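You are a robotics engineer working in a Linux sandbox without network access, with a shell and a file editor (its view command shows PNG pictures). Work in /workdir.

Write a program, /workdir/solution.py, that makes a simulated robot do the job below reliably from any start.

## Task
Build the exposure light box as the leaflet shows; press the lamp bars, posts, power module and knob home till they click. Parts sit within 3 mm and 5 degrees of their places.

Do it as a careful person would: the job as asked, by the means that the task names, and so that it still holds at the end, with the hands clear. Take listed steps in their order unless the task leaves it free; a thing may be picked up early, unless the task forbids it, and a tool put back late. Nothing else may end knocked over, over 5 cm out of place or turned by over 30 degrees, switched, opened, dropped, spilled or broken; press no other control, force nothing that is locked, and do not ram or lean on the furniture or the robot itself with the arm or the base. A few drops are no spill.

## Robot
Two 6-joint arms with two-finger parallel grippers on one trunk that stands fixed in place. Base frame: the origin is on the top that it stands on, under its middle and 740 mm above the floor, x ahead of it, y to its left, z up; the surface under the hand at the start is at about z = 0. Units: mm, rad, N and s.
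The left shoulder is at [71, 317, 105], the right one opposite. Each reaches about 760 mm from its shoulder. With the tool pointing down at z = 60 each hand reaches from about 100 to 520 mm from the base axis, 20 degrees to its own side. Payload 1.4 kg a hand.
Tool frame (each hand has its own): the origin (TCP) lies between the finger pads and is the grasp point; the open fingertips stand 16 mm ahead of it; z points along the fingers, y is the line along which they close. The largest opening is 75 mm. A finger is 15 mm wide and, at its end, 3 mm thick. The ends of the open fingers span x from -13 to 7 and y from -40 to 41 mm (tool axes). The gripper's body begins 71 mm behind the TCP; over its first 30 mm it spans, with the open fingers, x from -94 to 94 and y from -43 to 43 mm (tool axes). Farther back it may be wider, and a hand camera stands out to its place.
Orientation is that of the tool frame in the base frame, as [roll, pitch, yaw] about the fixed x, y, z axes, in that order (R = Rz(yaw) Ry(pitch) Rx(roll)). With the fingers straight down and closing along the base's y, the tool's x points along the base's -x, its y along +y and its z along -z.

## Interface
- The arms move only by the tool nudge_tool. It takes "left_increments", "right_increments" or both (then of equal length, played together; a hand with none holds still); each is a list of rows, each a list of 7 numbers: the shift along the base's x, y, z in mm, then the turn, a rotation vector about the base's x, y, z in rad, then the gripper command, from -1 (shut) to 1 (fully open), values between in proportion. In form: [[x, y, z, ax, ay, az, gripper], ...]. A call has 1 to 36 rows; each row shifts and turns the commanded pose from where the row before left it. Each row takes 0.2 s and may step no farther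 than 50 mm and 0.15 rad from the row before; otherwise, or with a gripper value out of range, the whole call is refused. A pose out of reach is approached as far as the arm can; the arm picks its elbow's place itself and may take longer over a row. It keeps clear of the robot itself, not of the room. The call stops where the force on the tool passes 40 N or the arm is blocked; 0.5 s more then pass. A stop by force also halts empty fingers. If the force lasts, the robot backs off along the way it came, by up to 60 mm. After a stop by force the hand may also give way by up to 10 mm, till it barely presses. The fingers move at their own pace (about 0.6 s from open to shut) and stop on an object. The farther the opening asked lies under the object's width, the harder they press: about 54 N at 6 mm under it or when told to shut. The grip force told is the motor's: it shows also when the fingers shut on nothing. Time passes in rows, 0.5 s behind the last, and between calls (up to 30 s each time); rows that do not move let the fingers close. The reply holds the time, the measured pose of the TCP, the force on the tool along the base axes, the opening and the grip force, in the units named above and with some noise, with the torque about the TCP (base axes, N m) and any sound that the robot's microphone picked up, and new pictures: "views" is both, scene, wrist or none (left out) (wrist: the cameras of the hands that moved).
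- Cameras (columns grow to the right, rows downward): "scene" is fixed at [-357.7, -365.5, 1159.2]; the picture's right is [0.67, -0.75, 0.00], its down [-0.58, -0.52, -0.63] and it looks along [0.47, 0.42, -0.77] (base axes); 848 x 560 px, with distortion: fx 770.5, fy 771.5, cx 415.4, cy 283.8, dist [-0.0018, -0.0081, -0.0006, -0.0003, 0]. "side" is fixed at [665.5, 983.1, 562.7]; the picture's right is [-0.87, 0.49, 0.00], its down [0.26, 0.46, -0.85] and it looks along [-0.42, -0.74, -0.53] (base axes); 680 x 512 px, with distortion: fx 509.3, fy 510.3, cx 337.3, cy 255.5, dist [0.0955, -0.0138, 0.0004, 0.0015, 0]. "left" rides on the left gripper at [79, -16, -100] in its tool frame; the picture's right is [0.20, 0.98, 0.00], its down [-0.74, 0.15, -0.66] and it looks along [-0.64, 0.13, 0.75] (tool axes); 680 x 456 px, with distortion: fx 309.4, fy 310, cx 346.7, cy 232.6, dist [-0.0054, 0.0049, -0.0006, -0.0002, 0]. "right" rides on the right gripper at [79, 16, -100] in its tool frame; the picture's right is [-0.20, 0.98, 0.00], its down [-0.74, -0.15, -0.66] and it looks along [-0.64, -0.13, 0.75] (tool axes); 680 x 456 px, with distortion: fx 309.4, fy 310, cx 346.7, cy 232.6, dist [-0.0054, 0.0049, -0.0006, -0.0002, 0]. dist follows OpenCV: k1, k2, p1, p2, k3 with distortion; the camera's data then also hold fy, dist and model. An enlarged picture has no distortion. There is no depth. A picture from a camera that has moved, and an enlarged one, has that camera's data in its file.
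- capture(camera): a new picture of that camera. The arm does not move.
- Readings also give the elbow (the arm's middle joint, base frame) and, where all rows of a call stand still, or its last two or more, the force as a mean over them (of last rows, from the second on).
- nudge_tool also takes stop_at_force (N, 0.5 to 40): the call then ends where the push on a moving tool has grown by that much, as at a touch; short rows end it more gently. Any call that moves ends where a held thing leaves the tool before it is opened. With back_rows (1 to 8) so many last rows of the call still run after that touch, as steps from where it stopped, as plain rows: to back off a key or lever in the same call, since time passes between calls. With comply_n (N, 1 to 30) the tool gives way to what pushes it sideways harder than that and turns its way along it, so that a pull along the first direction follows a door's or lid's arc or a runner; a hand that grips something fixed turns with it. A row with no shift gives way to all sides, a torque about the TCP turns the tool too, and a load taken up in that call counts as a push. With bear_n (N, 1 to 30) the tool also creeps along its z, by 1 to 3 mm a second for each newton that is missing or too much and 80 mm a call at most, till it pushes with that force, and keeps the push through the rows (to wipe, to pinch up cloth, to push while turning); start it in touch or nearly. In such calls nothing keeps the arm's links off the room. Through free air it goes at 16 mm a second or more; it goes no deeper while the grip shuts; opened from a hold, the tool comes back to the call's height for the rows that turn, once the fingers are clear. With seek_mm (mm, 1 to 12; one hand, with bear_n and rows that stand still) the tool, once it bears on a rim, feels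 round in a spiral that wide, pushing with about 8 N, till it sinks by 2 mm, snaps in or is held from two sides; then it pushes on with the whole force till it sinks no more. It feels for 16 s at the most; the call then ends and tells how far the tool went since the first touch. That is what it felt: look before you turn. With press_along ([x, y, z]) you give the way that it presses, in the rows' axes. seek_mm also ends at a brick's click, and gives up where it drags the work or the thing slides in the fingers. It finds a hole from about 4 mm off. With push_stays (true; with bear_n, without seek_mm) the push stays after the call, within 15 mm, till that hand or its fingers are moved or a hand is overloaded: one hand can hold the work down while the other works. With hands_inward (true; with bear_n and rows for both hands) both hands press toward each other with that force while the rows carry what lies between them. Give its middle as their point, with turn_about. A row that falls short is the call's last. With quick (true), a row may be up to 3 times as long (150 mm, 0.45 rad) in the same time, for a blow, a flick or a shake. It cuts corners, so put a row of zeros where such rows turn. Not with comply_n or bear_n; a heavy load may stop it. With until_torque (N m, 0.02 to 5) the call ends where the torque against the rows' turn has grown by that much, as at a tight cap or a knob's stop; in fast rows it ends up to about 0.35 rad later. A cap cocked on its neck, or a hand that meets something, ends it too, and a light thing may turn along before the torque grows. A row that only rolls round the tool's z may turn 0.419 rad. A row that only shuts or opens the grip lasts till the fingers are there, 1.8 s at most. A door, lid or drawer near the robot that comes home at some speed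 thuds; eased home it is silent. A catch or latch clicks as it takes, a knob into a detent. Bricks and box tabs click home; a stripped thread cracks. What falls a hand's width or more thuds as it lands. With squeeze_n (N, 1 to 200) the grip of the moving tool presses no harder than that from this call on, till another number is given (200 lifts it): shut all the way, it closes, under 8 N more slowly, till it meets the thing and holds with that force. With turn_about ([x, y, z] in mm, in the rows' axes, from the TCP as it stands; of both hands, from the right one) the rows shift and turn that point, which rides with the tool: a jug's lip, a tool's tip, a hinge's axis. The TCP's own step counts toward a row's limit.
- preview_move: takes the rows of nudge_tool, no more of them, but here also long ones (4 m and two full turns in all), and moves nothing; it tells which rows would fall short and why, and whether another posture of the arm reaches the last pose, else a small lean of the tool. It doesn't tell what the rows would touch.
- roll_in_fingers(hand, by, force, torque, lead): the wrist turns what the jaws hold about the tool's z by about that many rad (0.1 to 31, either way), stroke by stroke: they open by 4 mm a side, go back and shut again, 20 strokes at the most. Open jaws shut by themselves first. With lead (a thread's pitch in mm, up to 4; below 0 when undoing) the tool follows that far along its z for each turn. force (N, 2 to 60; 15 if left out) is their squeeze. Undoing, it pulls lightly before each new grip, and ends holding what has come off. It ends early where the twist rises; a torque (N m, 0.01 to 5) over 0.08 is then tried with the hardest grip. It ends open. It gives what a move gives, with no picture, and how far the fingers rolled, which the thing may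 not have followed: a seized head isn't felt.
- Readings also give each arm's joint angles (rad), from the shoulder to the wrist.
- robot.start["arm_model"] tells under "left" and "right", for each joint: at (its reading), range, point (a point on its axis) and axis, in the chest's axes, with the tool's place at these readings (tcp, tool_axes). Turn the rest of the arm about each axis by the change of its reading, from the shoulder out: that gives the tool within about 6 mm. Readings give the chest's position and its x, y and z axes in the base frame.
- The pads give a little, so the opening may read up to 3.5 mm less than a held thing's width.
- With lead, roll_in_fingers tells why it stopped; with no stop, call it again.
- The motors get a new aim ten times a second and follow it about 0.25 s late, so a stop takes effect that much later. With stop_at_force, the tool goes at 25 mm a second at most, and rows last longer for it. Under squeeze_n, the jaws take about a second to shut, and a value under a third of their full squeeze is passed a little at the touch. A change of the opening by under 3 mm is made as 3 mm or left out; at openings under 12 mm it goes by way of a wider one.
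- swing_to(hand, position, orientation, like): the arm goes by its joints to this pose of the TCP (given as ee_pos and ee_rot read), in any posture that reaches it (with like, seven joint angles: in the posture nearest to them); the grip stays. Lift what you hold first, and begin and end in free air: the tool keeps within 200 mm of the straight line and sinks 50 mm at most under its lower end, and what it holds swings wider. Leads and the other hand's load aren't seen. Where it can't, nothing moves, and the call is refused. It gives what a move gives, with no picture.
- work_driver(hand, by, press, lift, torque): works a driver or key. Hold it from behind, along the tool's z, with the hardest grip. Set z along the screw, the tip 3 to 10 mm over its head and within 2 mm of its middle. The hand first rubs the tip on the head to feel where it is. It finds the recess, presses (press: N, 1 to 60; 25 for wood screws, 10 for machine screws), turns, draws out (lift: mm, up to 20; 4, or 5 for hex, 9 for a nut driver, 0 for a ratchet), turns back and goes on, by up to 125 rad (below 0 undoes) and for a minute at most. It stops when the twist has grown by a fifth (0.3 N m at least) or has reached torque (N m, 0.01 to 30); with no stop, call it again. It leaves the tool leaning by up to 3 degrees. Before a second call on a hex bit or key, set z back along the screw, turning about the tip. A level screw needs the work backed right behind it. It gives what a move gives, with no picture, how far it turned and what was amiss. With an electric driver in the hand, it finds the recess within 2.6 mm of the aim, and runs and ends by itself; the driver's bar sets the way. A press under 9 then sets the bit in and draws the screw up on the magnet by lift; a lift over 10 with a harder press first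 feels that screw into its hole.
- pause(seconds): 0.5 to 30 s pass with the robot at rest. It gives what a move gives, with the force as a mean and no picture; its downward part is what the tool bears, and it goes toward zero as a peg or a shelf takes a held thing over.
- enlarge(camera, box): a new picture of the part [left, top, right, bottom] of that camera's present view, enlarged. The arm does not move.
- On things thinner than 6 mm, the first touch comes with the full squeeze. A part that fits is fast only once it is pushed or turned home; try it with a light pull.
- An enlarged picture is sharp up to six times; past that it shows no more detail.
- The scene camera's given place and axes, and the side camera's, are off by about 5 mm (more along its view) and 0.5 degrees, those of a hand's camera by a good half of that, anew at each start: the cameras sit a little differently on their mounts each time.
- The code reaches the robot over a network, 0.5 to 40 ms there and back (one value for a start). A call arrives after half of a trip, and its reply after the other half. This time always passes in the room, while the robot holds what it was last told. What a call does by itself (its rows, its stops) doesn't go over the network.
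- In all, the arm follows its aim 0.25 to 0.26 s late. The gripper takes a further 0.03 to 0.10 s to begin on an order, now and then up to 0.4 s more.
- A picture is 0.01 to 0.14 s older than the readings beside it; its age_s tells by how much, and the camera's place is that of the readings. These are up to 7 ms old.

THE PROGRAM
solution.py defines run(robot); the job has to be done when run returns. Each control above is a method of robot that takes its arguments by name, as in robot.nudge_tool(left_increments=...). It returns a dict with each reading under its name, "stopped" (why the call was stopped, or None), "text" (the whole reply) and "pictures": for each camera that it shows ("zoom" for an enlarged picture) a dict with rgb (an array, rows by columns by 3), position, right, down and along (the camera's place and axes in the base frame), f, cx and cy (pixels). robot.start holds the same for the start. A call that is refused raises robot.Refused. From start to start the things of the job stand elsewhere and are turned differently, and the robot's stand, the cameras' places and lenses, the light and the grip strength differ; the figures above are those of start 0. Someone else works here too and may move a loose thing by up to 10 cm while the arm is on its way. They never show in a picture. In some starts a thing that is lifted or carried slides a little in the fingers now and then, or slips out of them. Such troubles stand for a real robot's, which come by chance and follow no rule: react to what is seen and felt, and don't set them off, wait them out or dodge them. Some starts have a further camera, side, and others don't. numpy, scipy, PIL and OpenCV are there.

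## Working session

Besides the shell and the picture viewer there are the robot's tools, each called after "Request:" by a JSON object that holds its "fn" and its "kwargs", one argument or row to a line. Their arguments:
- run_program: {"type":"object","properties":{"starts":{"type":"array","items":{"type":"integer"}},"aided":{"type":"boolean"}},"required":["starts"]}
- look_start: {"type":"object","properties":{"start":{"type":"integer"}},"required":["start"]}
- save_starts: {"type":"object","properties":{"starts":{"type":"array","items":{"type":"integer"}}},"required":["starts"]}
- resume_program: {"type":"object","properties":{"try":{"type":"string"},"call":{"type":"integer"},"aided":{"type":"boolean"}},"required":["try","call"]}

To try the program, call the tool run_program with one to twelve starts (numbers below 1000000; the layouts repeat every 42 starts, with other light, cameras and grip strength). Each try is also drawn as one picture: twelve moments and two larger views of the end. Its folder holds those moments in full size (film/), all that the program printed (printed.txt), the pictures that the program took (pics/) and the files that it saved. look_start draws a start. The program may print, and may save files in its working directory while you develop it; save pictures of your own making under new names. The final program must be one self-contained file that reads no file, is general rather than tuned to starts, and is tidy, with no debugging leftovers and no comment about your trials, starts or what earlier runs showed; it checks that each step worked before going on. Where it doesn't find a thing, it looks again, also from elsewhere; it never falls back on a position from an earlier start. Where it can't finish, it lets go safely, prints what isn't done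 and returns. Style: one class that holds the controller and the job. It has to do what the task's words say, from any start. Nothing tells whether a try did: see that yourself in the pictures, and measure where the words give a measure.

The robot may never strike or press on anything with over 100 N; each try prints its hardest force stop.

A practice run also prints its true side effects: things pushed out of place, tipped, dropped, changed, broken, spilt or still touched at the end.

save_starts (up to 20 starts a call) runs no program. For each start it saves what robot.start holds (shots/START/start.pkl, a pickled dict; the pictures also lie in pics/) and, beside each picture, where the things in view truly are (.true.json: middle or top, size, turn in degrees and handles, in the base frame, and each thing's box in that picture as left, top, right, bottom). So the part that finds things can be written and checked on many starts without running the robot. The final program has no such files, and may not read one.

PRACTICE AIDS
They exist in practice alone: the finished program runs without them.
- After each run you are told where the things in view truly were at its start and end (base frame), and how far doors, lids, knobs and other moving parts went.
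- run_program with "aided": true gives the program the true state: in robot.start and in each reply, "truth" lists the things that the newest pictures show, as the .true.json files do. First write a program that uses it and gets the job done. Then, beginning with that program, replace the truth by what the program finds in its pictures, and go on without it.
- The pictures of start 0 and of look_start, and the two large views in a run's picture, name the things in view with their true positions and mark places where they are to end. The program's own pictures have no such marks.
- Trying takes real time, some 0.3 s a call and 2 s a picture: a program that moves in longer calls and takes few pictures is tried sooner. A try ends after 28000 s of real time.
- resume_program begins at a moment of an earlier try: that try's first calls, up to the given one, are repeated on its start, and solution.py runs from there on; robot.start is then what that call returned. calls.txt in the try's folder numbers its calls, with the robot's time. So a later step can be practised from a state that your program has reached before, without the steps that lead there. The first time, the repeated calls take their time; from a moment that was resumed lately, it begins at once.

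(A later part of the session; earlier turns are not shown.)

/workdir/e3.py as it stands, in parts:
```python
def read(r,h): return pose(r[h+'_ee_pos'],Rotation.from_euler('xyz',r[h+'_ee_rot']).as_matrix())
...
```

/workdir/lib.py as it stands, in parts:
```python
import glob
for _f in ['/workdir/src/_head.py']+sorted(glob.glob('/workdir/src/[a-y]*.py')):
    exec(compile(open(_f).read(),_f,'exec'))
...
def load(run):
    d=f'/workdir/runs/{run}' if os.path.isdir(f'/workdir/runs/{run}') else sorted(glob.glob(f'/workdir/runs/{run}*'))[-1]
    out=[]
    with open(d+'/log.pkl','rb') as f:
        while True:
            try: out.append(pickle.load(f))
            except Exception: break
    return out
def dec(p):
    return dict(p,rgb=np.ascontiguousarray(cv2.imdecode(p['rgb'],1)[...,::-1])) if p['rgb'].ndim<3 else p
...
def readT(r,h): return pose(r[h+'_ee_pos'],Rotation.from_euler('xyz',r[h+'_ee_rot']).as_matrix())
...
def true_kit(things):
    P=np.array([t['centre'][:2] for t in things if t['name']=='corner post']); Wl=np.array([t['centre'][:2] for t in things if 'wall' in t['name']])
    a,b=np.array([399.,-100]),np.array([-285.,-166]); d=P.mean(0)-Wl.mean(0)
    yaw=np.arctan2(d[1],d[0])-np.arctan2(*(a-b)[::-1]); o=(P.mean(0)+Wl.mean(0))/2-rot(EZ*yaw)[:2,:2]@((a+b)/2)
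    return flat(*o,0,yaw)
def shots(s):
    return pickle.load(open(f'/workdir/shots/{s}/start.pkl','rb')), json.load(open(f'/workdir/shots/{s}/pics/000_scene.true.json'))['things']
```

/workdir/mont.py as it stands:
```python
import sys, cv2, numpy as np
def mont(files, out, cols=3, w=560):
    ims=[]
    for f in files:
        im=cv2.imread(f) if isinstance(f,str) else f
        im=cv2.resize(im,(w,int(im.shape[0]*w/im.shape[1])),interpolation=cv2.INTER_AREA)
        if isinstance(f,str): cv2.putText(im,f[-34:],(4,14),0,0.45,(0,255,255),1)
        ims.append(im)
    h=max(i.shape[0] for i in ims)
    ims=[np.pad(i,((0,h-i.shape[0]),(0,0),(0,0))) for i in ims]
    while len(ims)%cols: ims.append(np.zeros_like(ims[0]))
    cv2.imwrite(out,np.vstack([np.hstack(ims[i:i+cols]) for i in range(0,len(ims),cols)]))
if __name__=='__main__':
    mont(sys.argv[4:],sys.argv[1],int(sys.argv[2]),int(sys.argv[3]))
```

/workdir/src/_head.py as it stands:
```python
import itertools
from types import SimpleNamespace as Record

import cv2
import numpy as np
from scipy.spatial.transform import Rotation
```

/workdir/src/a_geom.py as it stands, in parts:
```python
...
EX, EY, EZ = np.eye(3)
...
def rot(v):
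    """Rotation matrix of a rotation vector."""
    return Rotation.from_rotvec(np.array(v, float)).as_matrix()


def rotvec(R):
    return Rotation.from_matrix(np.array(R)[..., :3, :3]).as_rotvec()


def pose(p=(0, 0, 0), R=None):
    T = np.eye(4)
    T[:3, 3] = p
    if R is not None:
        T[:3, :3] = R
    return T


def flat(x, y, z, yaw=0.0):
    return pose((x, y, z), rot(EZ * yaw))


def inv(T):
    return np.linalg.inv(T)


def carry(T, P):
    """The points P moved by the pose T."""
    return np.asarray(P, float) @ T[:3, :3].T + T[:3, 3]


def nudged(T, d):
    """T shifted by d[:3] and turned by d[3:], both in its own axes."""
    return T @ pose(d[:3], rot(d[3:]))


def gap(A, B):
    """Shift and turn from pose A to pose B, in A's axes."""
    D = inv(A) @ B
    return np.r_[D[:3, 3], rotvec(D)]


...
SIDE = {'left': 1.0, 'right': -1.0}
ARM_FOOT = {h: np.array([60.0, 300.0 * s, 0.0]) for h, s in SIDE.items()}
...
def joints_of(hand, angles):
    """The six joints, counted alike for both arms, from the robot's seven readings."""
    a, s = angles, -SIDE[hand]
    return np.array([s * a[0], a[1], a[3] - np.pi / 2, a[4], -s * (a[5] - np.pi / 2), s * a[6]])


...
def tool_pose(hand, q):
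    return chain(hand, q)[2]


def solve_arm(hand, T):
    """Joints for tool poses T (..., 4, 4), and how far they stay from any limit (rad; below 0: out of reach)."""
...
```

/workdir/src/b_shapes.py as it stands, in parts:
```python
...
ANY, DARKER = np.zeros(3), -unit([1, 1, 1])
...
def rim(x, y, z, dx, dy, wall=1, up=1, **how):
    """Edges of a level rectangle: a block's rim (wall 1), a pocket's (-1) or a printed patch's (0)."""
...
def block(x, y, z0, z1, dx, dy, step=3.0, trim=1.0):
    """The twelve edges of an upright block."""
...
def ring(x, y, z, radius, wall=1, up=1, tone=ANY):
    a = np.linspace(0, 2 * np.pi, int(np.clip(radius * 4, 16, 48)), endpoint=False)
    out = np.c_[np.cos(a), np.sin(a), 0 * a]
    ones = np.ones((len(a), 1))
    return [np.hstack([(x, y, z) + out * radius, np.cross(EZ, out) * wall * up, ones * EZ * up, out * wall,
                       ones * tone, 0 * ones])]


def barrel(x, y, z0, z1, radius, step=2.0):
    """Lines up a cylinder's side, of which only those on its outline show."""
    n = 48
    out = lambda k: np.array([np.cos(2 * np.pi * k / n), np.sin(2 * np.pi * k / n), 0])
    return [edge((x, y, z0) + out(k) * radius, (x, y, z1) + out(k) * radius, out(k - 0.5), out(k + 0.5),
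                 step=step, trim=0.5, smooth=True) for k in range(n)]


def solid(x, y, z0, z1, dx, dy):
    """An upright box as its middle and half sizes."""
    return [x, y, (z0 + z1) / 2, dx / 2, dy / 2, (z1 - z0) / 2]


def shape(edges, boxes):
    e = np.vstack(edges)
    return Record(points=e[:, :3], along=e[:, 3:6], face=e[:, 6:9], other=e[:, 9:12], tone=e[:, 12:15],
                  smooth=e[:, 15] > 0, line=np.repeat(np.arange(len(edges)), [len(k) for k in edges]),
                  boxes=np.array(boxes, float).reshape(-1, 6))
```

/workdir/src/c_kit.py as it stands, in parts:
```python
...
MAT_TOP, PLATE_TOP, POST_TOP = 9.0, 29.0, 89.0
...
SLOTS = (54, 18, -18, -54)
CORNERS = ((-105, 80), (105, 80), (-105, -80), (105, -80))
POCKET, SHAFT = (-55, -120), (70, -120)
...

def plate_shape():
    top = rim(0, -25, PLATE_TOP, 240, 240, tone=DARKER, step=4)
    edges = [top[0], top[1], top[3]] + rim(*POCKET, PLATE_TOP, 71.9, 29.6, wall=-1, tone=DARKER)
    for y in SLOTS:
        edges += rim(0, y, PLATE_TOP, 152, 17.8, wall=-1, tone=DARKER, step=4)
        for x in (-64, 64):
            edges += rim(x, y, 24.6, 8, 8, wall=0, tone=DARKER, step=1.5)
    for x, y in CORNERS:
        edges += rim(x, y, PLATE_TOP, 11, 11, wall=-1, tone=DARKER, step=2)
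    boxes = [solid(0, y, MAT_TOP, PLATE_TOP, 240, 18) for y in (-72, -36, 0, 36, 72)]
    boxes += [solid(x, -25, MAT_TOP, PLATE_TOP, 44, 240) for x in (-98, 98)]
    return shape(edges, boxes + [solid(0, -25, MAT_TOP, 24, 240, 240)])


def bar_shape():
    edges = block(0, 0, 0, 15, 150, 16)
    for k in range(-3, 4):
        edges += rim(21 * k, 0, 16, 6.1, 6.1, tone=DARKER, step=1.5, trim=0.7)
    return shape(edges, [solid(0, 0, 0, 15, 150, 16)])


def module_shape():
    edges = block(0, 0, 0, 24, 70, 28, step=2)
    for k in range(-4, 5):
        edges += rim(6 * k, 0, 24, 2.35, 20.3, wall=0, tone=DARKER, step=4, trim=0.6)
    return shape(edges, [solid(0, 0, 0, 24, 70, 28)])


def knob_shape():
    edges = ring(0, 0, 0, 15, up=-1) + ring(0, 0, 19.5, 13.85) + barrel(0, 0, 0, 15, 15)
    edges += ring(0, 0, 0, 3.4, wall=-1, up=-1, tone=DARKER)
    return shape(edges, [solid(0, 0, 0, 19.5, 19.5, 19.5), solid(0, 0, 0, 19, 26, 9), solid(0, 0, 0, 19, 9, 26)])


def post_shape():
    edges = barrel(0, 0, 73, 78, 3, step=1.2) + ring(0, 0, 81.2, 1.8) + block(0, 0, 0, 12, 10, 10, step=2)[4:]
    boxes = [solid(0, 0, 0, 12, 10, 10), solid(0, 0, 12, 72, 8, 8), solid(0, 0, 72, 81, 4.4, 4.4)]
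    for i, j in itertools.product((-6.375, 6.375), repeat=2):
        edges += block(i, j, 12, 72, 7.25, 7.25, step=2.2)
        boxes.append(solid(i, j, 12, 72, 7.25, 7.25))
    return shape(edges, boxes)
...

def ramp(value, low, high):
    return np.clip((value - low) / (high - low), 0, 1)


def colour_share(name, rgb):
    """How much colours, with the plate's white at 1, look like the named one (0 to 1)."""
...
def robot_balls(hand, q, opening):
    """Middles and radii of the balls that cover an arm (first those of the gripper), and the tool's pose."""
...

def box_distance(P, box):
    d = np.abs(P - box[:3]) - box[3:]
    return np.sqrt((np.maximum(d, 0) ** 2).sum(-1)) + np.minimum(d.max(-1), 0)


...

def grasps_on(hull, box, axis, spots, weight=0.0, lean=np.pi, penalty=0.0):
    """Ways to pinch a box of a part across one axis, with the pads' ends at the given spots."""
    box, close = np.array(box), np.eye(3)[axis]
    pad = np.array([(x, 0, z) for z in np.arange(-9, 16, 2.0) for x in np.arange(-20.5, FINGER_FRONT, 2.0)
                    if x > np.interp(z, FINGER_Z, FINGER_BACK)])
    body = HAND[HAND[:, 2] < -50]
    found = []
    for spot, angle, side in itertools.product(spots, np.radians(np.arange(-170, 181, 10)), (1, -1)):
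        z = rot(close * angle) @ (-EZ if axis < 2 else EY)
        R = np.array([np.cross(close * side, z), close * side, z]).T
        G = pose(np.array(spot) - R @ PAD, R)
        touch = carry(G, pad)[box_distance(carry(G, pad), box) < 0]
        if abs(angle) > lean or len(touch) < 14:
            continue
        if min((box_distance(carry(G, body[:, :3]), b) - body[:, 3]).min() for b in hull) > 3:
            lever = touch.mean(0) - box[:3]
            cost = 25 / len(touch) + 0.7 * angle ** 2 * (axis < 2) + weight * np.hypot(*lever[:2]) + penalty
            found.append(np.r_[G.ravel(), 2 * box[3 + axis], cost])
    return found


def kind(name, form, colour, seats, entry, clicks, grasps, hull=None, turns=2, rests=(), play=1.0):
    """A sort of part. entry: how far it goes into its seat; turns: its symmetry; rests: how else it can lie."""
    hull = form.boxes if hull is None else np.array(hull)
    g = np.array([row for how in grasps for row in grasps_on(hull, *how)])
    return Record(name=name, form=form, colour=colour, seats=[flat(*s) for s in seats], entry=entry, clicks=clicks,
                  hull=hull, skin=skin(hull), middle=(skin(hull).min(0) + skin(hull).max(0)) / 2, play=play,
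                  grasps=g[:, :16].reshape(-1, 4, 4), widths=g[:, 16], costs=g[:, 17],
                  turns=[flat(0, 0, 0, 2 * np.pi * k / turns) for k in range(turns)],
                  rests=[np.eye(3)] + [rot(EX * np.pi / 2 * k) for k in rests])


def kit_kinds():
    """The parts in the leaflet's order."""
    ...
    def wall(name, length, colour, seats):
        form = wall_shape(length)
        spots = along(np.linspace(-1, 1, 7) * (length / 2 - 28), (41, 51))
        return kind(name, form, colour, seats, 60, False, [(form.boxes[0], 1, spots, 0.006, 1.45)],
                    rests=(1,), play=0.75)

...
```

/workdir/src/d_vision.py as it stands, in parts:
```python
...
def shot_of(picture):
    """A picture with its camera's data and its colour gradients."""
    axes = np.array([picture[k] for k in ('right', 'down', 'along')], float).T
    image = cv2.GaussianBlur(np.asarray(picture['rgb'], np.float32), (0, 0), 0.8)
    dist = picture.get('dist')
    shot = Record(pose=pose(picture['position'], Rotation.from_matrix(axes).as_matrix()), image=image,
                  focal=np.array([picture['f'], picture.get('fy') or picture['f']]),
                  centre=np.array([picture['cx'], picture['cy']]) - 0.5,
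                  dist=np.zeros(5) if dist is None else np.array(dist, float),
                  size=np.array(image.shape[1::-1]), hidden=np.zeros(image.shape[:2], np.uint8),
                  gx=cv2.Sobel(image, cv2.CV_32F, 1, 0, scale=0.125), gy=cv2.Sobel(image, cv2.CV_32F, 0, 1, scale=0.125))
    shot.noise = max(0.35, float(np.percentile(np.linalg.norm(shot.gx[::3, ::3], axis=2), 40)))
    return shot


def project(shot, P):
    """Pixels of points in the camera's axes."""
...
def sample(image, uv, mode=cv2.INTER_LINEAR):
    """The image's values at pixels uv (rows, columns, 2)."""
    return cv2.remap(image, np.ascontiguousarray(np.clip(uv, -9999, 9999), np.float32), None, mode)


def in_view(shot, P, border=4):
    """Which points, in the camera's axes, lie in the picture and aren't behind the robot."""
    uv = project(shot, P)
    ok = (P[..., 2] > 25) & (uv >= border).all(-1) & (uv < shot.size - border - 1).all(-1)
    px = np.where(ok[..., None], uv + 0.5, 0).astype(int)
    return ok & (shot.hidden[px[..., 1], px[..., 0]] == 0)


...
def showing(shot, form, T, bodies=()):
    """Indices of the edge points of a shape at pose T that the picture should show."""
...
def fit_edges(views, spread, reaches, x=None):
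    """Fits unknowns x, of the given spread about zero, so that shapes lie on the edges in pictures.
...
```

View /workdir/start0/pics/000_right.png

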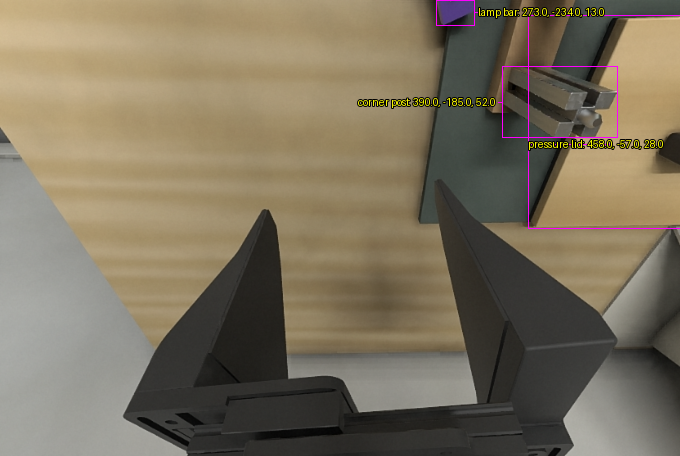

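```bash
cd /workdir && cat > t8.py <<'EOF'
from lib import *
KINDS=kit_kinds()
def clear(hand,q,op,bodies):
    M,r,T=robot_balls(hand,q,op); keep=np.r_[:len(HAND),len(HAND)+2:len(r)]; M=M[:,keep]; r=r[keep]; d=np.full(len(q),99.)
    for B,boxes in bodies:
        P=carry(inv(B),M)
        for b in boxes: d=np.minimum(d,(box_distance(P,np.array(b))-r).min(1))
    return d
for n in range(30):
    st,th=shots(n); K=true_kit(th); bodies=[(K,[TABLE,MAT,solid(0,-25,9,29,240,240)]),(K@LEAFLET[0],LEAFLET[1])]; line=''
    for k in KINDS:
        for si,S in enumerate(k.seats):
            s=''
            if si==0 and k.name in('lamp bar','long wall','pressure lid'):
              for h in SIDE:
                best=None
                for tilt in (0,2,4,6,8,10,13,16,20,25):
                  for Y in k.turns:
                    T=K@S@pose(R=rot(EX*np.radians(tilt)))@Y@k.grasps; U=T.copy(); U[:,2,3]+=k.entry+6
                    q,m=solve_arm(h,T); ok=np.flatnonzero((m>.01)&(solve_arm(h,U)[1]>.01))
                    if len(ok): ok=ok[clear(h,q[ok],k.widths[0]+8,bodies)>0]
                    if len(ok):
                        i=ok[k.costs[ok].argmin()]
                        if best is None or k.costs[i]<best[0]: best=(k.costs[i],np.degrees(np.arcsin(T[i][2,0])),np.abs(carry(k.grasps[i],PAD)[:2]))
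                  if best: s+=f'{h[0]}t{tilt}:{best[1]:.0f}/{best[2][0]:.0f} '; break
              line+=(s or 'XXX').ljust(26)+'| '
            bodies.append((K@S,k.hull))
    print(n,carry(inv(K),ARM_FOOT['left'])[:2].round(),carry(inv(K),ARM_FOOT['right'])[:2].round(),line)
EOF
python3 t8.py
```

```text
0 [   1. -448.] [ 586. -313.] lt2:20/44 rt4:-50/44      | lt16:0/0 rt0:-70/48       | lt6:-10/0 rt0:-60/0       | 
1 [  39. -415.] [ 626. -293.] lt0:10/0                  | lt8:20/72 rt0:-70/48      | lt0:20/18 rt0:-70/0       | 
2 [-515. -354.] [  80. -431.] lt0:-50/44 rt0:10/0       | lt0:-70/24 rt10:20/48     | lt0:-60/0 rt0:30/18       | 
3 [ -10. -365.] [ 588. -414.] lt0:10/0                  | lt4:10/48                 | lt0:-10/0 rt10:-68/18     | 
4 [-556. -290.] [  41. -349.] lt0:-50/22 rt0:10/0       | lt0:-60/24 rt0:20/72      | lt0:-60/0 rt0:-10/0       | 
5 [-198. -394.] [ 399. -334.] lt0:10/0 rt0:-30/0        | lt0:-50/0 rt0:-50/0       | lt0:-20/0 rt0:-40/0       | 
6 [-622. -287.] [ -38. -425.] rt0:10/0                  | lt0:-70/48 rt10:20/48     | lt0:-70/0 rt2:20/0        | 
7 [  -7. -399.] [ 593. -387.] lt0:10/0                  | lt8:10/48 rt20:-62/48     | lt2:-10/0 rt2:-70/18      | 
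8 [-390. -316.] [ 196. -443.] lt0:-30/0 rt0:20/0        | lt0:-40/24 rt6:-69/0      | lt0:-30/0 rt0:20/0        | 
9 [ -40. -334.] [ 559. -369.] lt0:10/0                  | lt0:20/24 rt13:-66/24     | lt0:-10/0 rt0:-70/0       | 
10 [ -42. -417.] [ 556. -374.] lt0:10/0                  | lt8:20/72 rt13:-66/24     | lt0:30/18 rt0:-70/0       | 
11 [ 218. -450.] [696. -87.] lt0:30/0 rt0:-50/44       | lt6:-69/0 rt0:-60/48      | lt0:30/18 rt0:-70/0       | 
12 [  77. -431.] [ 658. -283.] lt0:10/0                  | lt10:20/48 rt20:-62/24    | lt0:30/18 rt0:-70/18      | 
13 [-602. -336.] [ -11. -439.] rt0:10/44                 | lt16:-65/24 rt13:10/48    | lt0:-70/0 rt4:20/18       | 
14 [-118. -407.] [ 481. -371.] lt0:10/0 rt0:-50/22       | lt6:-40/24 rt0:-70/0      | lt0:-20/0 rt0:-60/0       | 
15 [  73. -402.] [ 672. -360.] lt0:10/0                  | lt6:20/48                 | lt0:-20/0                 | 
16 [ -40. -366.] [ 560. -350.] lt0:10/0 rt6:-50/44       | lt2:20/72 rt0:-70/48      | lt0:-10/0 rt0:-70/0       | 
17 [  97. -399.] [ 694. -340.] lt0:10/0                  | lt4:-40/72                | lt0:-20/0                 | 
18 [  65. -415.] [ 659. -329.] lt0:10/0                  | lt8:20/48 rt25:-58/48     | lt0:20/0 rt13:-66/18      | 
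19 [-127. -411.] [ 468. -330.] lt0:10/0 rt0:-50/0        | lt6:-50/0 rt0:-60/0       | lt0:10/0 rt0:-50/0        | 
20 [-104. -379.] [ 495. -347.] lt0:10/0 rt0:-50/0        | lt2:-40/72 rt0:-60/48     | lt0:-10/0 rt0:-50/0       | 
21 [-158. -408.] [ 432. -300.] lt0:10/0 rt0:-30/0        | lt2:-60/0 rt0:-50/0       | lt0:-20/0 rt0:-40/0       | 
22 [  56. -406.] [ 648. -310.] lt0:10/0                  | lt6:-40/72 rt20:-62/48    | lt0:10/0 rt0:-70/18       | 
23 [-140. -394.] [ 457. -341.] lt0:10/0 rt0:-50/0        | lt2:-60/0 rt0:-60/0       | lt0:-20/0 rt0:-50/0       | 
24 [-607. -344.] [ -11. -416.] rt0:10/0                  | lt20:-62/24 rt10:10/48    | lt0:-70/0 rt2:20/18       | 
25 [ 194. -455.] [ 695. -126.] lt0:30/0 rt4:-50/44       | lt10:-68/0 rt0:-60/48     | lt0:30/18 rt0:-70/0       | 
26 [-104. -395.] [ 496. -380.] lt0:10/0 rt0:-50/44       | lt4:-40/72 rt0:-70/24     | lt0:-20/0 rt0:-60/0       | 
27 [ -24. -393.] [ 575. -364.] lt0:10/0                  | lt6:20/48 rt16:-65/24     | lt0:10/0 rt0:-70/0        | 
28 [  89. -387.] [ 688. -350.] lt0:10/0                  | lt4:20/24                 | lt0:-10/0                 | 
29 [ -23. -364.] [ 577. -381.] lt0:10/0                  | lt2:20/72 rt20:-62/24     | lt0:-10/0 rt0:-70/0       | 
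```

```bash
cd /workdir
python3 - <<'EOF'
import re
p='/workdir/src/b_shapes.py'; s=open(p).read()
s=s[:s.index('def shape(')]+'''def shape(edges, boxes, paints):
    """How a thing looks: its edges, the boxes that hide what is behind them, and boxes of a named colour."""
    e = np.vstack(edges)
    return Record(edges=e, points=e[:, :3], along=e[:, 3:6], face=e[:, 6:9], other=e[:, 9:12], tone=e[:, 12:15],
                  smooth=e[:, 15] > 0, boxes=np.array(boxes, float).reshape(-1, 6),
                  paints=[(colour, np.array(box, float)) for colour, box in paints])


def grouped(members):
    """One shape out of several, given as (shape, shift)."""
    return shape([np.c_[f.points + d, f.edges[:, 3:]] for f, d in members],
                 np.vstack([f.boxes + np.r_[d, 0, 0, 0] for f, d in members]),
                 [(colour, box + np.r_[d, 0, 0, 0]) for f, d in members for colour, box in f.paints])


def box_distance(P, box):
    d = np.abs(P - box[:3]) - box[3:]
    return np.sqrt((np.maximum(d, 0) ** 2).sum(-1)) + np.minimum(d.max(-1), 0)


def skin(boxes, step=22, grow=0.0):
    """Points all over boxes."""
    boxes = np.array(boxes, float) + np.r_[0, 0, 0, grow, grow, grow]
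    return np.vstack([np.stack(np.meshgrid(*[np.linspace(c - h, c + h, int(2 * abs(h) / step) + 2)
                                             for c, h in zip(b[:3], b[3:])]), -1).reshape(-1, 3) for b in boxes])
'''
open(p,'w').write(s)
p='/workdir/src/c_kit.py'; s=open(p).read()
s=s[:s.index('def box_distance')]+s[s.index('def grasps_on'):]
a=s.index('def plate_shape'); b=s.index('def ramp')
s=s[:a]+'''def plate_shape():
    top = rim(0, -25, PLATE_TOP, 240, 240, tone=DARKER, step=4)
    edges = [top[0], top[1], top[3]] + rim(*POCKET, PLATE_TOP, 71.9, 29.6, wall=-1, tone=DARKER)
    for y in SLOTS:
        edges += rim(0, y, PLATE_TOP, 152, 17.8, wall=-1, tone=DARKER, step=4)
        for x in (-64, 64):
            edges += rim(x, y, 24.6, 8, 8, wall=0, tone=DARKER, step=1.5)
    for x, y in CORNERS:
        edges += rim(x, y, PLATE_TOP, 11, 11, wall=-1, tone=DARKER, step=2)
    boxes = [solid(0, y, MAT_TOP, PLATE_TOP, 240, 18) for y in (-72, -36, 0, 36, 72)]
    boxes += [solid(x, -25, MAT_TOP, PLATE_TOP, 44, 240) for x in (-98, 98)]
    return shape(edges, boxes + [solid(0, -25, MAT_TOP, 24, 240, 240)], [('white', solid(0, -25, 26, 30, 240, 240))])


def bar_shape():
    edges, body = block(0, 0, 0, 15, 150, 16), solid(0, 0, 0, 15, 150, 16)
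    for k in range(-3, 4):
        edges += rim(21 * k, 0, 16, 6.1, 6.1, tone=DARKER, step=1.5, trim=0.7)
    return shape(edges, [body], [('purple', body)])


def module_shape():
    edges, body = block(0, 0, 0, 24, 70, 28, step=2), solid(0, 0, 0, 24, 70, 28)
    for k in range(-4, 5):
        edges += rim(6 * k, 0, 24, 2.35, 20.3, wall=0, tone=DARKER, step=4, trim=0.6)
    return shape(edges, [body], [('green', body)])


def knob_shape():
    edges = ring(0, 0, 0, 15, up=-1) + ring(0, 0, 19.5, 13.85) + barrel(0, 0, 0, 15, 15)
    edges += ring(0, 0, 0, 3.4, wall=-1, up=-1, tone=DARKER)
    boxes = [solid(0, 0, 0, 19.5, 19.5, 19.5), solid(0, 0, 0, 19, 26, 9), solid(0, 0, 0, 19, 9, 26)]
    return shape(edges, boxes, [('red', solid(0, 0, 0, 19.5, 23, 23))])


def post_shape():
    edges = barrel(0, 0, 73, 78, 3, step=1.2) + ring(0, 0, 81.2, 1.8) + block(0, 0, 0, 12, 10, 10, step=2)[4:]
    boxes = [solid(0, 0, 0, 12, 10, 10), solid(0, 0, 12, 72, 8, 8), solid(0, 0, 72, 81, 4.4, 4.4)]
    for i, j in itertools.product((-6.375, 6.375), repeat=2):
        edges += block(i, j, 12, 72, 7.25, 7.25, step=2.2)
        boxes.append(solid(i, j, 12, 72, 7.25, 7.25))
    return shape(edges, boxes, [('metal', solid(0, 0, 12, 72, 20, 20))])


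def wall_shape(length, colour):
    body = solid(0, 0, 0, 59, length, 4)
    return shape(block(0, 0, 0, 59, length, 4, step=2.5, trim=0.6), [body], [(colour, body)])


def glass_shape():
    edges = block(0, 0, 0, 15.5, 230, 180, step=4) + rim(0, 0, 15.5, 192.1, 142.2, wall=-1, step=4)
    edges += rim(0, 0, 3, 192.1, 142.2, wall=-1, step=12)
    for x, y in CORNERS:
        edges += ring(x, y, 15.5, 3.8, wall=-1, tone=DARKER)
    boxes = [solid(0, y, 0, 15.5, 230, 19) for y in (-80.5, 80.5)]
    boxes += [solid(x, 0, 0, 15.5, 19, 180) for x in (-105.5, 105.5)]
    return shape(edges, boxes, [('grey', box) for box in boxes])


def lid_shape():
    edges = block(0, 0, 6, 14, 189, 139) + block(0, 0, 14, 37.4, 69.3, 13.4, step=2, trim=3)
    handle = solid(0, 0, 14, 37.4, 69.3, 13.4)
    return shape(edges, [solid(0, 0, 0, 14, 189, 139), handle],
                 [('wood', solid(0, 0, 10, 14, 189, 139)), ('black', handle)])


'''+s[b:]
s=s.replace("def kind(name, form, colour, seats,","def kind(name, form, seats,").replace("form=form, colour=colour, ","form=form, ")
for c in ('purple','green','red','metal','grey','wood'): s=re.sub(r"(kind\('[a-z ]+', [a-z_()]+), '%s',"%c,r"\1,",s)
s=s.replace("form = wall_shape(length)","form = wall_shape(length, colour)").replace("kind(name, form, colour, seats, 60","kind(name, form, seats, 60")
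open(p,'w').write(s)
open('/workdir/src/_head.py','w').write('''import functools
import itertools
from types import SimpleNamespace as Record

import cv2
import numpy as np
from scipy import fft
from scipy.optimize import least_squares
from scipy.spatial.transform import Rotation

''')
open('/workdir/src/e_search.py','w').write('''

def plan_view(shots, middle, half, cell):
    """The pictures laid over each other as seen from above.

    Gives the cells' places as complex numbers, and a function of a height and a colour's name (or 'edge')
    that tells the spectrum of how much of it is there. An edge's direction counts twice in its phase.
    """
    counts = [fft.next_fast_len(int(2 * h / cell)) for h in half]
    x, y = np.meshgrid(*[(c + (np.arange(n) - n / 2) * cell).astype(np.float32) for c, n in zip(middle, counts)])

    @functools.lru_cache(2)
    def slices(z):
        found = []
        for shot in shots:
            P = carry(inv(shot.pose), np.dstack([x, y, 0 * x + z])).astype(np.float32)
            seen = cv2.erode(in_view(shot, P, cover=1).astype(np.uint8), np.ones((3, 3)))
            if seen.any():
                far = np.linalg.norm(P, axis=2)
                fineness = shot.focal[0] / far
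                image = cv2.GaussianBlur(shot.image, (0, 0), max(0.3, 0.3 * cell * np.median(fineness[seen > 0])))
                weight = seen * (max(shot.pose[2, 3] - z, 1) / far) ** 2 * np.minimum(fineness, 1)
                found.append((sample(image, project(shot, P)) / shot.white, weight.astype(np.float32)))
        return found

    @functools.lru_cache(None)
    def layer(z, what):
        total, weights = np.zeros(x.shape, np.complex64), 0.03
        for rgb, weight in slices(z):
            if what == 'edge':
                tone = np.log(rgb + 0.08)
                slope = (cv2.Scharr(tone, -1, 1, 0) + 1j * cv2.Scharr(tone, -1, 0, 1)) / 32
                value = -(slope ** 2).sum(2) / ((np.abs(slope) ** 2).sum(2) + 0.008)
            else:
                value = colour_share(what, rgb)
            total, weights = total + value * weight, weights + weight
        return fft.fft2((total / weights).astype(np.complex64))

    return Record(places=x + 1j * y, layer=layer, cell=cell)


def probes(form, T, cell):
    """What a plan view shows of a shape at pose T: for each height and layer, places and their weights."""
    R, spot = T[:3, :3], lambda P: P[:, 0] + 1j * P[:, 1]
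    P, along = carry(T, form.points), form.along @ R.T
    spacing = np.linalg.norm(np.diff(P, axis=0), axis=1)
    length = np.minimum(np.r_[spacing, 4], np.r_[4, spacing])
    length *= (np.maximum(form.face @ R[2], form.other @ R[2]) > 0.7) & (np.abs(along[:, 2]) < 0.7) & ~form.smooth
    level = np.round(P[:, 2] / 4) * 4
    found = [(z, 'edge', spot(P[level == z]), (spot(along).conj() ** 2 * length / length.sum())[level == z])
             for z in np.unique(level) if length[level == z].sum() > 0.12 * length.sum()]
    for colour in dict(form.paints):
        boxes = [box for name, box in form.paints if name == colour]
        low, high = np.percentile(carry(T, skin(boxes, 999)), (0, 100), axis=0)
        z = np.round((0.25 * low[2] + 0.75 * high[2]) / 4) * 4
        grid = np.mgrid[low[0] - 12:high[0] + 12:cell / 2, low[1] - 12:high[1] + 12:cell / 2].reshape(2, -1).T
        local = carry(inv(T), np.c_[grid, np.full(len(grid), (low[2] + high[2]) / 2)])
        away = np.min([box_distance(local, box) for box in boxes], 0)
        inside, around = away < 0, (away > 4) & (away < 12)
        weight = (inside / inside.sum() - 0.6 * around / around.sum()) / len(dict(form.paints))
        found.append((z, colour, spot(grid)[inside | around], weight[inside | around]))
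    return sorted(found, key=lambda probe: probe[0])


def sweep(plan, form, T, count, span=2 * np.pi):
    """The likeliest poses, with their scores, of a shape that lies as at T but shifted and turned on the table."""
    wanted, size = probes(form, T, plan.cell), plan.places.shape
    radius = np.linalg.norm(carry(T, form.points)[:, :2], axis=1).max()
    best, turn = np.full(size, -9.0), np.zeros(size)
    n = int(span * radius / (1.6 * plan.cell)) + 1
    for yaw in (np.arange(n) - (n - 1) / 2) * span / n:
        total = 0
        for z, what, at, weight in wanted:
            p = -at * np.exp(1j * yaw) / plan.cell
            kernel = np.zeros(size, np.complex64)
            np.add.at(kernel, (np.round(p.imag).astype(int) % size[0], np.round(p.real).astype(int) % size[1]),
                      (weight * (np.exp(-2j * yaw) if what == 'edge' else 1)).astype(np.complex64))
            total = total + fft.fft2(kernel) * plan.layer(z, what)
        score = fft.ifft2(total).real
        turn[score > best] = yaw
        best = np.maximum(best, score)
    peaks = np.flatnonzero(best >= cv2.dilate(best, np.ones((5, 5))))
    return [(best.flat[i], flat(plan.places.flat[i].real, plan.places.flat[i].imag, 0, turn.flat[i]) @ T)
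            for i in peaks[np.argsort(-best.flat[peaks])[:count]]]
''')
p='/workdir/src/d_vision.py'; s=open(p).read()
s=s.replace('''def in_view(shot, P, border=4):
    """Which points, in the camera's axes, lie in the picture and aren't behind the robot."""''','''def in_view(shot, P, border=4, cover=2):
    """Which points, in the camera's axes, lie in the picture and aren't behind an arm (2) or also a finger (1)."""''').replace("px[..., 0]] == 0)","px[..., 0]] < cover)")
s=s.replace("    return shot\n","    shot.white = np.percentile(image[::4, ::4], 95, axis=(0, 1)).astype(np.float32) + 1\n    return shot\n",1)
open(p,'w').write(s)
EOF
cat > t9.py <<'EOF'
from lib import *
import time
PL=plate_shape()
for n in range(30):
    st,th=shots(n); K=true_kit(th); line=f'{n} '
    for cam in ('scene','side'):
        t=time.time(); s=shot_of(st['pictures'][cam])
        plan=plan_view([s],(450,0),(450,750),5); c=sweep(plan,PL,np.eye(4),3)
        T=c[0][1]; idx=showing(s,PL,T); C=inv(s.pose)
        x,_,sup=fit_edges([(s,PL,idx,lambda x:C@nudged(T,x))],[8,8,8,.01,.01,.05],(4,3,2,2)); g=gap(K,nudged(T,x))
        line+=f'| {c[0][0]:.2f} {c[1][0]:.2f} sup {sup[0]:.2f} off {g[0]:4.0f} {g[1]:4.0f} {g[2]:3.0f} {np.degrees(g[5]):6.1f} {time.time()-t:.1f}s '
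    print(line)
EOF
python3 t9.py
```

```text
0 | 1.29 1.11 sup 0.96 off   10  -15   1    0.2 0.2s | 1.35 1.14 sup 0.96 off   -1   -1  -2    0.0 0.2s 
1 | 1.31 1.17 sup 0.97 off   -1   -7  10    0.0 0.2s | 0.52 0.50 sup 0.60 off    5   -4   2   -0.3 0.2s 
2 | 1.41 1.23 sup 0.88 off   10   -8   3    0.1 0.2s | 0.95 0.88 sup 0.83 off    8   -3   2    0.0 0.2s 
3 | 1.12 1.10 sup 0.42 off   11  -27   3   -0.5 0.2s | 0.63 0.60 sup 0.64 off    5  -31   4    0.6 0.2s 
4 | 1.27 1.14 sup 0.96 off    4   -3   8   -0.3 0.2s | 0.64 0.63 sup 0.21 off  408 -302  -1    0.2 0.2s 
5 | 0.98 0.95 sup 0.55 off   -1   -2  -1    0.0 0.2s | 0.62 0.62 sup 0.28 off  669  -80  -1  179.8 0.2s 
6 | 1.18 1.05 sup 0.90 off  -14    1   6    0.4 0.2s | 0.94 0.83 sup 0.89 off  -13   -3   1    0.1 0.2s 
7 | 1.10 0.92 sup 0.79 off    0   -7   6   -0.0 0.2s | 0.61 0.58 sup 0.60 off   39  -12  -0   -1.1 0.2s 
8 | 1.22 1.17 sup 0.91 off   13   -6   3   -0.4 0.2s | 0.58 0.57 sup 0.20 off    8   -7   0    1.3 0.2s 
9 | 1.10 0.98 sup 0.90 off    9  -16   3   -0.1 0.2s | 0.53 0.50 sup 0.76 off  -18    3   2   -0.8 0.2s 
10 | 0.85 0.78 sup 0.28 off   23    2  -4   -0.9 0.2s | 0.97 0.85 sup 0.78 off    1   -8  -0   -0.2 0.2s 
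11 | 1.21 1.08 sup 0.95 off   10  -15  -6   -0.2 0.2s | 0.62 0.60 sup 0.63 off   22  -28  -1   -1.2 0.2s 
12 | 1.16 1.03 sup 0.95 off   13   -5  -0    0.3 0.2s | 1.10 0.94 sup 0.94 off    5   -9   2    0.0 0.2s 
13 | 1.16 1.11 sup 0.97 off   16  -11  11   -0.6 0.2s | 1.18 1.07 sup 0.93 off   11  -10  -5    0.1 0.2s 
14 | 0.65 0.60 sup 0.24 off -373 -430  -1   -0.0 0.2s | 0.43 0.43 sup 0.34 off  695 -257  -1   -9.1 0.2s 
15 | 1.18 1.07 sup 0.87 off   12    1   7    0.1 0.2s | 0.74 0.71 sup 0.82 off   11   -4   1    0.4 0.2s 
16 | 1.20 1.10 sup 0.94 off    5   -2  -0   -0.3 0.2s | 0.70 0.69 sup 0.68 off    1   -4   5    0.0 0.2s 
17 | 0.86 0.77 sup 0.70 off   10   -6   2    0.3 0.2s | 1.09 0.96 sup 0.92 off    7   -9   2   -0.1 0.2s 
18 | 1.07 1.00 sup 0.79 off    3   -6   2    0.6 0.2s | 0.53 0.50 sup 0.67 off  -11   -1   1   -0.2 0.2s 
19 | 1.44 1.25 sup 0.95 off   -2    2  -9   -0.0 0.2s | 0.66 0.63 sup 0.76 off    3   -9  -0   -0.0 0.2s 
20 | 0.62 0.59 sup 0.18 off  -27  331   0  172.9 0.2s | 1.02 1.01 sup 0.91 off    7   -3   7   -0.0 0.2s 
21 | 1.21 1.02 sup 0.95 off   11  -26  -1    0.2 0.2s | 0.74 0.73 sup 0.62 off    9    6   2    0.4 0.2s 
22 | 1.11 0.91 sup 0.74 off    9    6  10    0.0 0.2s | 0.87 0.84 sup 0.29 off  -19  -31   2   89.7 0.2s 
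23 | 0.60 0.59 sup 0.49 off  -18    5   1   -0.2 0.2s | 0.50 0.49 sup 0.14 off  534 -138   0  132.4 0.2s 
24 | 1.20 1.06 sup 0.94 off    5   -5  -4    0.4 0.2s | 0.51 0.50 sup 0.17 off  -53  286   3  120.8 0.2s 
25 | 1.32 1.17 sup 0.95 off   -3    7   7   -0.1 0.2s | 0.85 0.77 sup 0.87 off  -10   -6  -1    0.3 0.2s 
26 | 0.71 0.67 sup 0.18 off   23  -20   2   -0.4 0.2s | 0.93 0.90 sup 0.80 off   13   -6   3   -0.1 0.2s 
27 | 1.07 0.89 sup 0.75 off    7  -12   4   -0.4 0.2s | 0.92 0.89 sup 0.76 off   10   -7   1   -0.1 0.2s 
28 | 0.84 0.75 sup 0.61 off  -11  -23   5    0.1 0.2s | 0.90 0.90 sup 0.44 off   25  -15  -3   -1.3 0.2s 
29 | 1.15 1.03 sup 0.90 off    1   -3  -1    0.0 0.2s | 0.65 0.65 sup 0.85 off   -5  -12  -0   -0.0 0.2s 
```

```bash
cd /workdir && python3 mont.py m1.png 3 600 shots/{14,20,23,10,26,3}/pics/000_scene.png
```

```text
(no output)
```

View /workdir/m1.png

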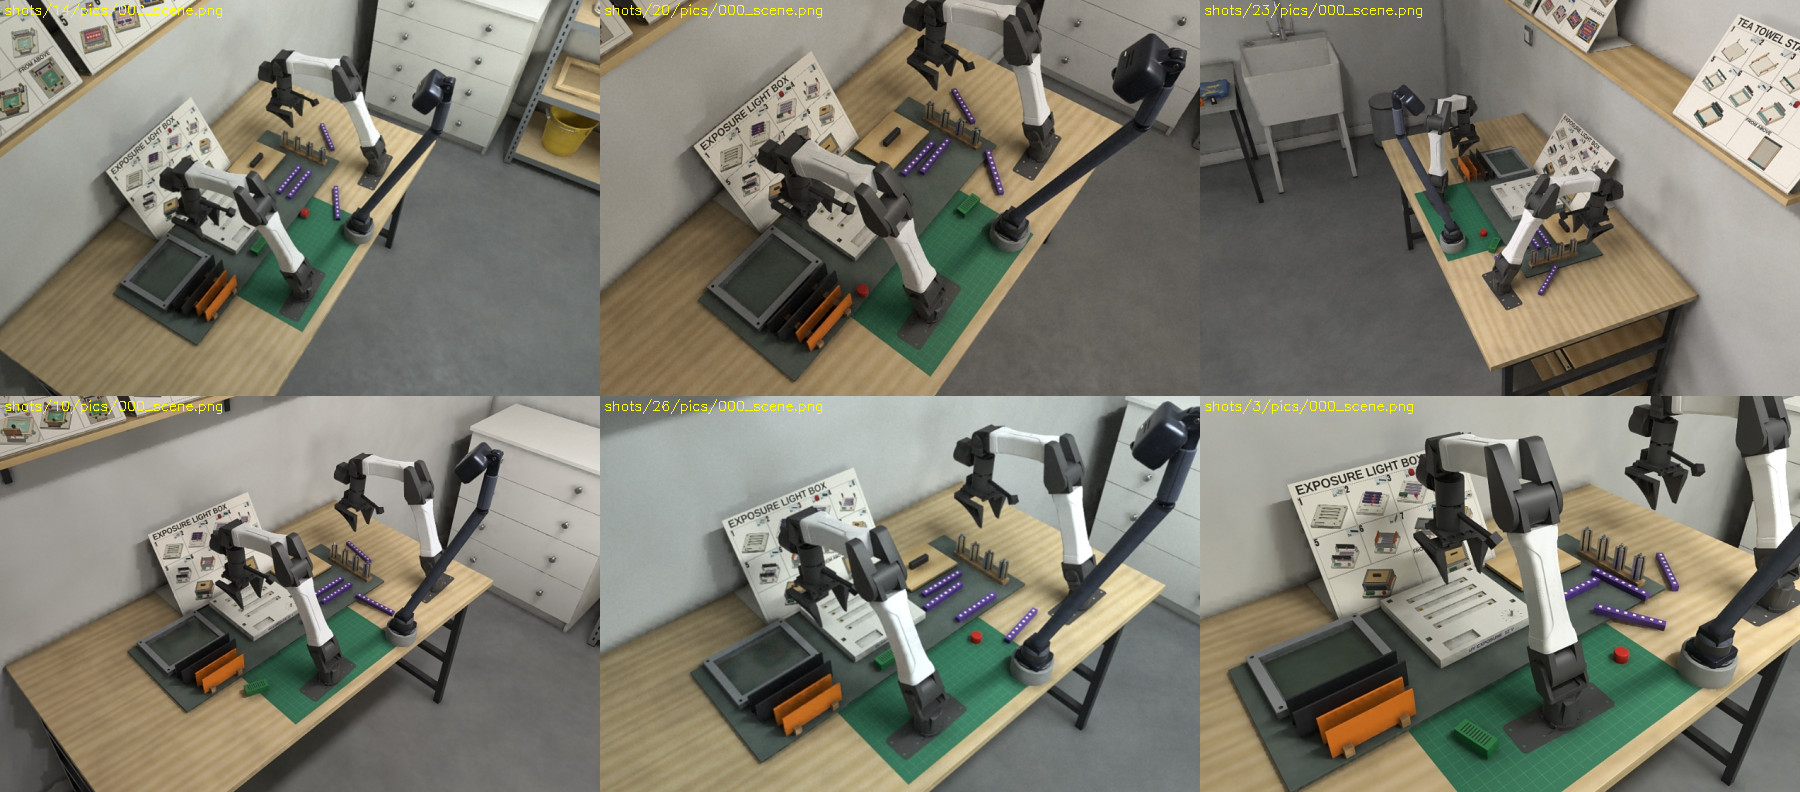

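```bash
cd /workdir && cat > t10.py <<'EOF'
from lib import *
L=load('004'); d=[]
for n,name,kw,r,dt in L:
    if 'left_ee_pos' in r:
        for h in SIDE:
            T=readT(r,h); F=tool_pose(h,joints_of(h,r[h+'_joint angles'])); d.append(np.r_[T[:3,3]-F[:3,3],rotvec(T[:3,:3]@F[:3,:3].T)*1000])
        if n<14: print(r['right_ee_pos'],r['right_ee_rot'],r['right_joint angles'])
    for k,p in r['pictures'].items():
        if k=='zoom': print(kw,dec(p)['rgb'].shape,p['f'],round(dt,2))
d=np.array(d); print(d[::2].mean(0),d[::2].std(0)); print(L[8][3]['text']); print(L[0][3].keys())
EOF
python3 t10.py
```

```text
[397.7, -297.0, 119.3] [3.138, -0.03, -3.14] [0.007, 0.461, 0.0, 1.285, 1.428, 1.567, 0.005]
{'camera': 'scene', 'box': [385, 195, 527, 289]} (565, 848, 3) 4600.7 0.71
{'camera': 'scene', 'box': [435, 195, 577, 289]} (565, 848, 3) 4600.7 0.48
{'camera': 'scene', 'box': [385, 250, 527, 344]} (565, 848, 3) 4600.7 0.51
{'camera': 'scene', 'box': [435, 250, 577, 344]} (565, 848, 3) 4600.7 0.47
{'camera': 'side', 'box': [140, 230, 310, 345]} (513, 680, 3) 2065.2 0.43
[397.8, -296.8, 119.3] [3.138, -0.03, -3.14] [0.007, 0.461, 0.0, 1.285, 1.426, 1.567, 0.005]
[397.8, -296.8, 119.3] [3.138, -0.03, -3.14] [0.007, 0.461, 0.0, 1.285, 1.426, 1.567, 0.005]
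[397.8, -296.8, 119.3] [3.138, -0.03, -3.14] [0.007, 0.461, 0.0, 1.285, 1.426, 1.567, 0.005]
[397.8, -296.8, 119.3] [3.138, -0.03, -3.14] [0.007, 0.461, 0.0, 1.285, 1.426, 1.567, 0.005]
[397.7, -296.8, 119.3] [3.138, -0.03, -3.14] [0.007, 0.461, 0.0, 1.285, 1.426, 1.567, 0.005]
[397.7, -296.8, 119.3] [3.138, -0.03, -3.14] [0.007, 0.461, 0.0, 1.285, 1.426, 1.567, 0.005]
[397.7, -296.7, 119.3] [3.138, -0.03, -3.14] [0.007, 0.461, 0.0, 1.285, 1.426, 1.567, 0.005]
[397.8, -296.8, 119.3] [3.138, -0.03, -3.14] [0.007, 0.461, 0.0, 1.285, 1.426, 1.567, 0.005]
{'camera': 'left', 'box': [200, 100, 500, 300]} (455, 680, 3) 700.1 0.36
[-0.03  0.07 -0.05  0.19  0.41 -0.02] [0.2  0.28 0.31 0.89 1.26 1.11]
t: 2.5
left_ee_pos: [214.0, 617.0, 111.6]
left_ee_rot: [3.131, -0.007, -3.136]
left_ft_force: [0.2, 0.1, 0.2]
left_mean force: [-0.07, -0.32, 0.16]
left_ft_torque: [-0.02, 0.01, -0.01]
left_opening: 75.1
left_finger_force: 0.0
left_joint angles: [-1.009, 0.389, 0.0, 1.41, 1.335, 1.581, -1.004]
left_elbow: [124.1, 401.9, 348.8]
right_ee_pos: [397.8, -296.8, 119.3]
right_ee_rot: [3.138, -0.03, -3.14]
right_ft_force: [0.7, 0.0, -0.7]
right_mean force: [0.18, 0.11, -0.12]
right_ft_torque: [-0.01, 0.02, -0.02]
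right_opening: 75.1
right_finger_force: 0.0
right_joint angles: [0.007, 0.461, 0.0, 1.285, 1.426, 1.567, 0.005]
right_elbow: [197.0, -298.9, 341.8]
left joints allow a turn about the tool's z of: [1.047, -3.142]
chest position: [-0.0, 0.1, 104.9]
chest axes: [[1.0, 0.0, 0.0], [0.0, 1.0, 0.0], [0.0, 0.0, 1.0]]
dict_keys(['stopped', 'text', 't', 'left_ee_pos', 'left_ee_rot', 'left_ft_force', 'left_ft_torque', 'left_opening', 'left_finger_force', 'left_joint angles', 'left_elbow', 'right_ee_pos', 'right_ee_rot', 'right_ft_force', 'right_ft_torque', 'right_opening', 'right_finger_force', 'right_joint angles', 'right_elbow', 'chest position', 'chest axes', 'truth', 'pictures', 'arm_model'])
```

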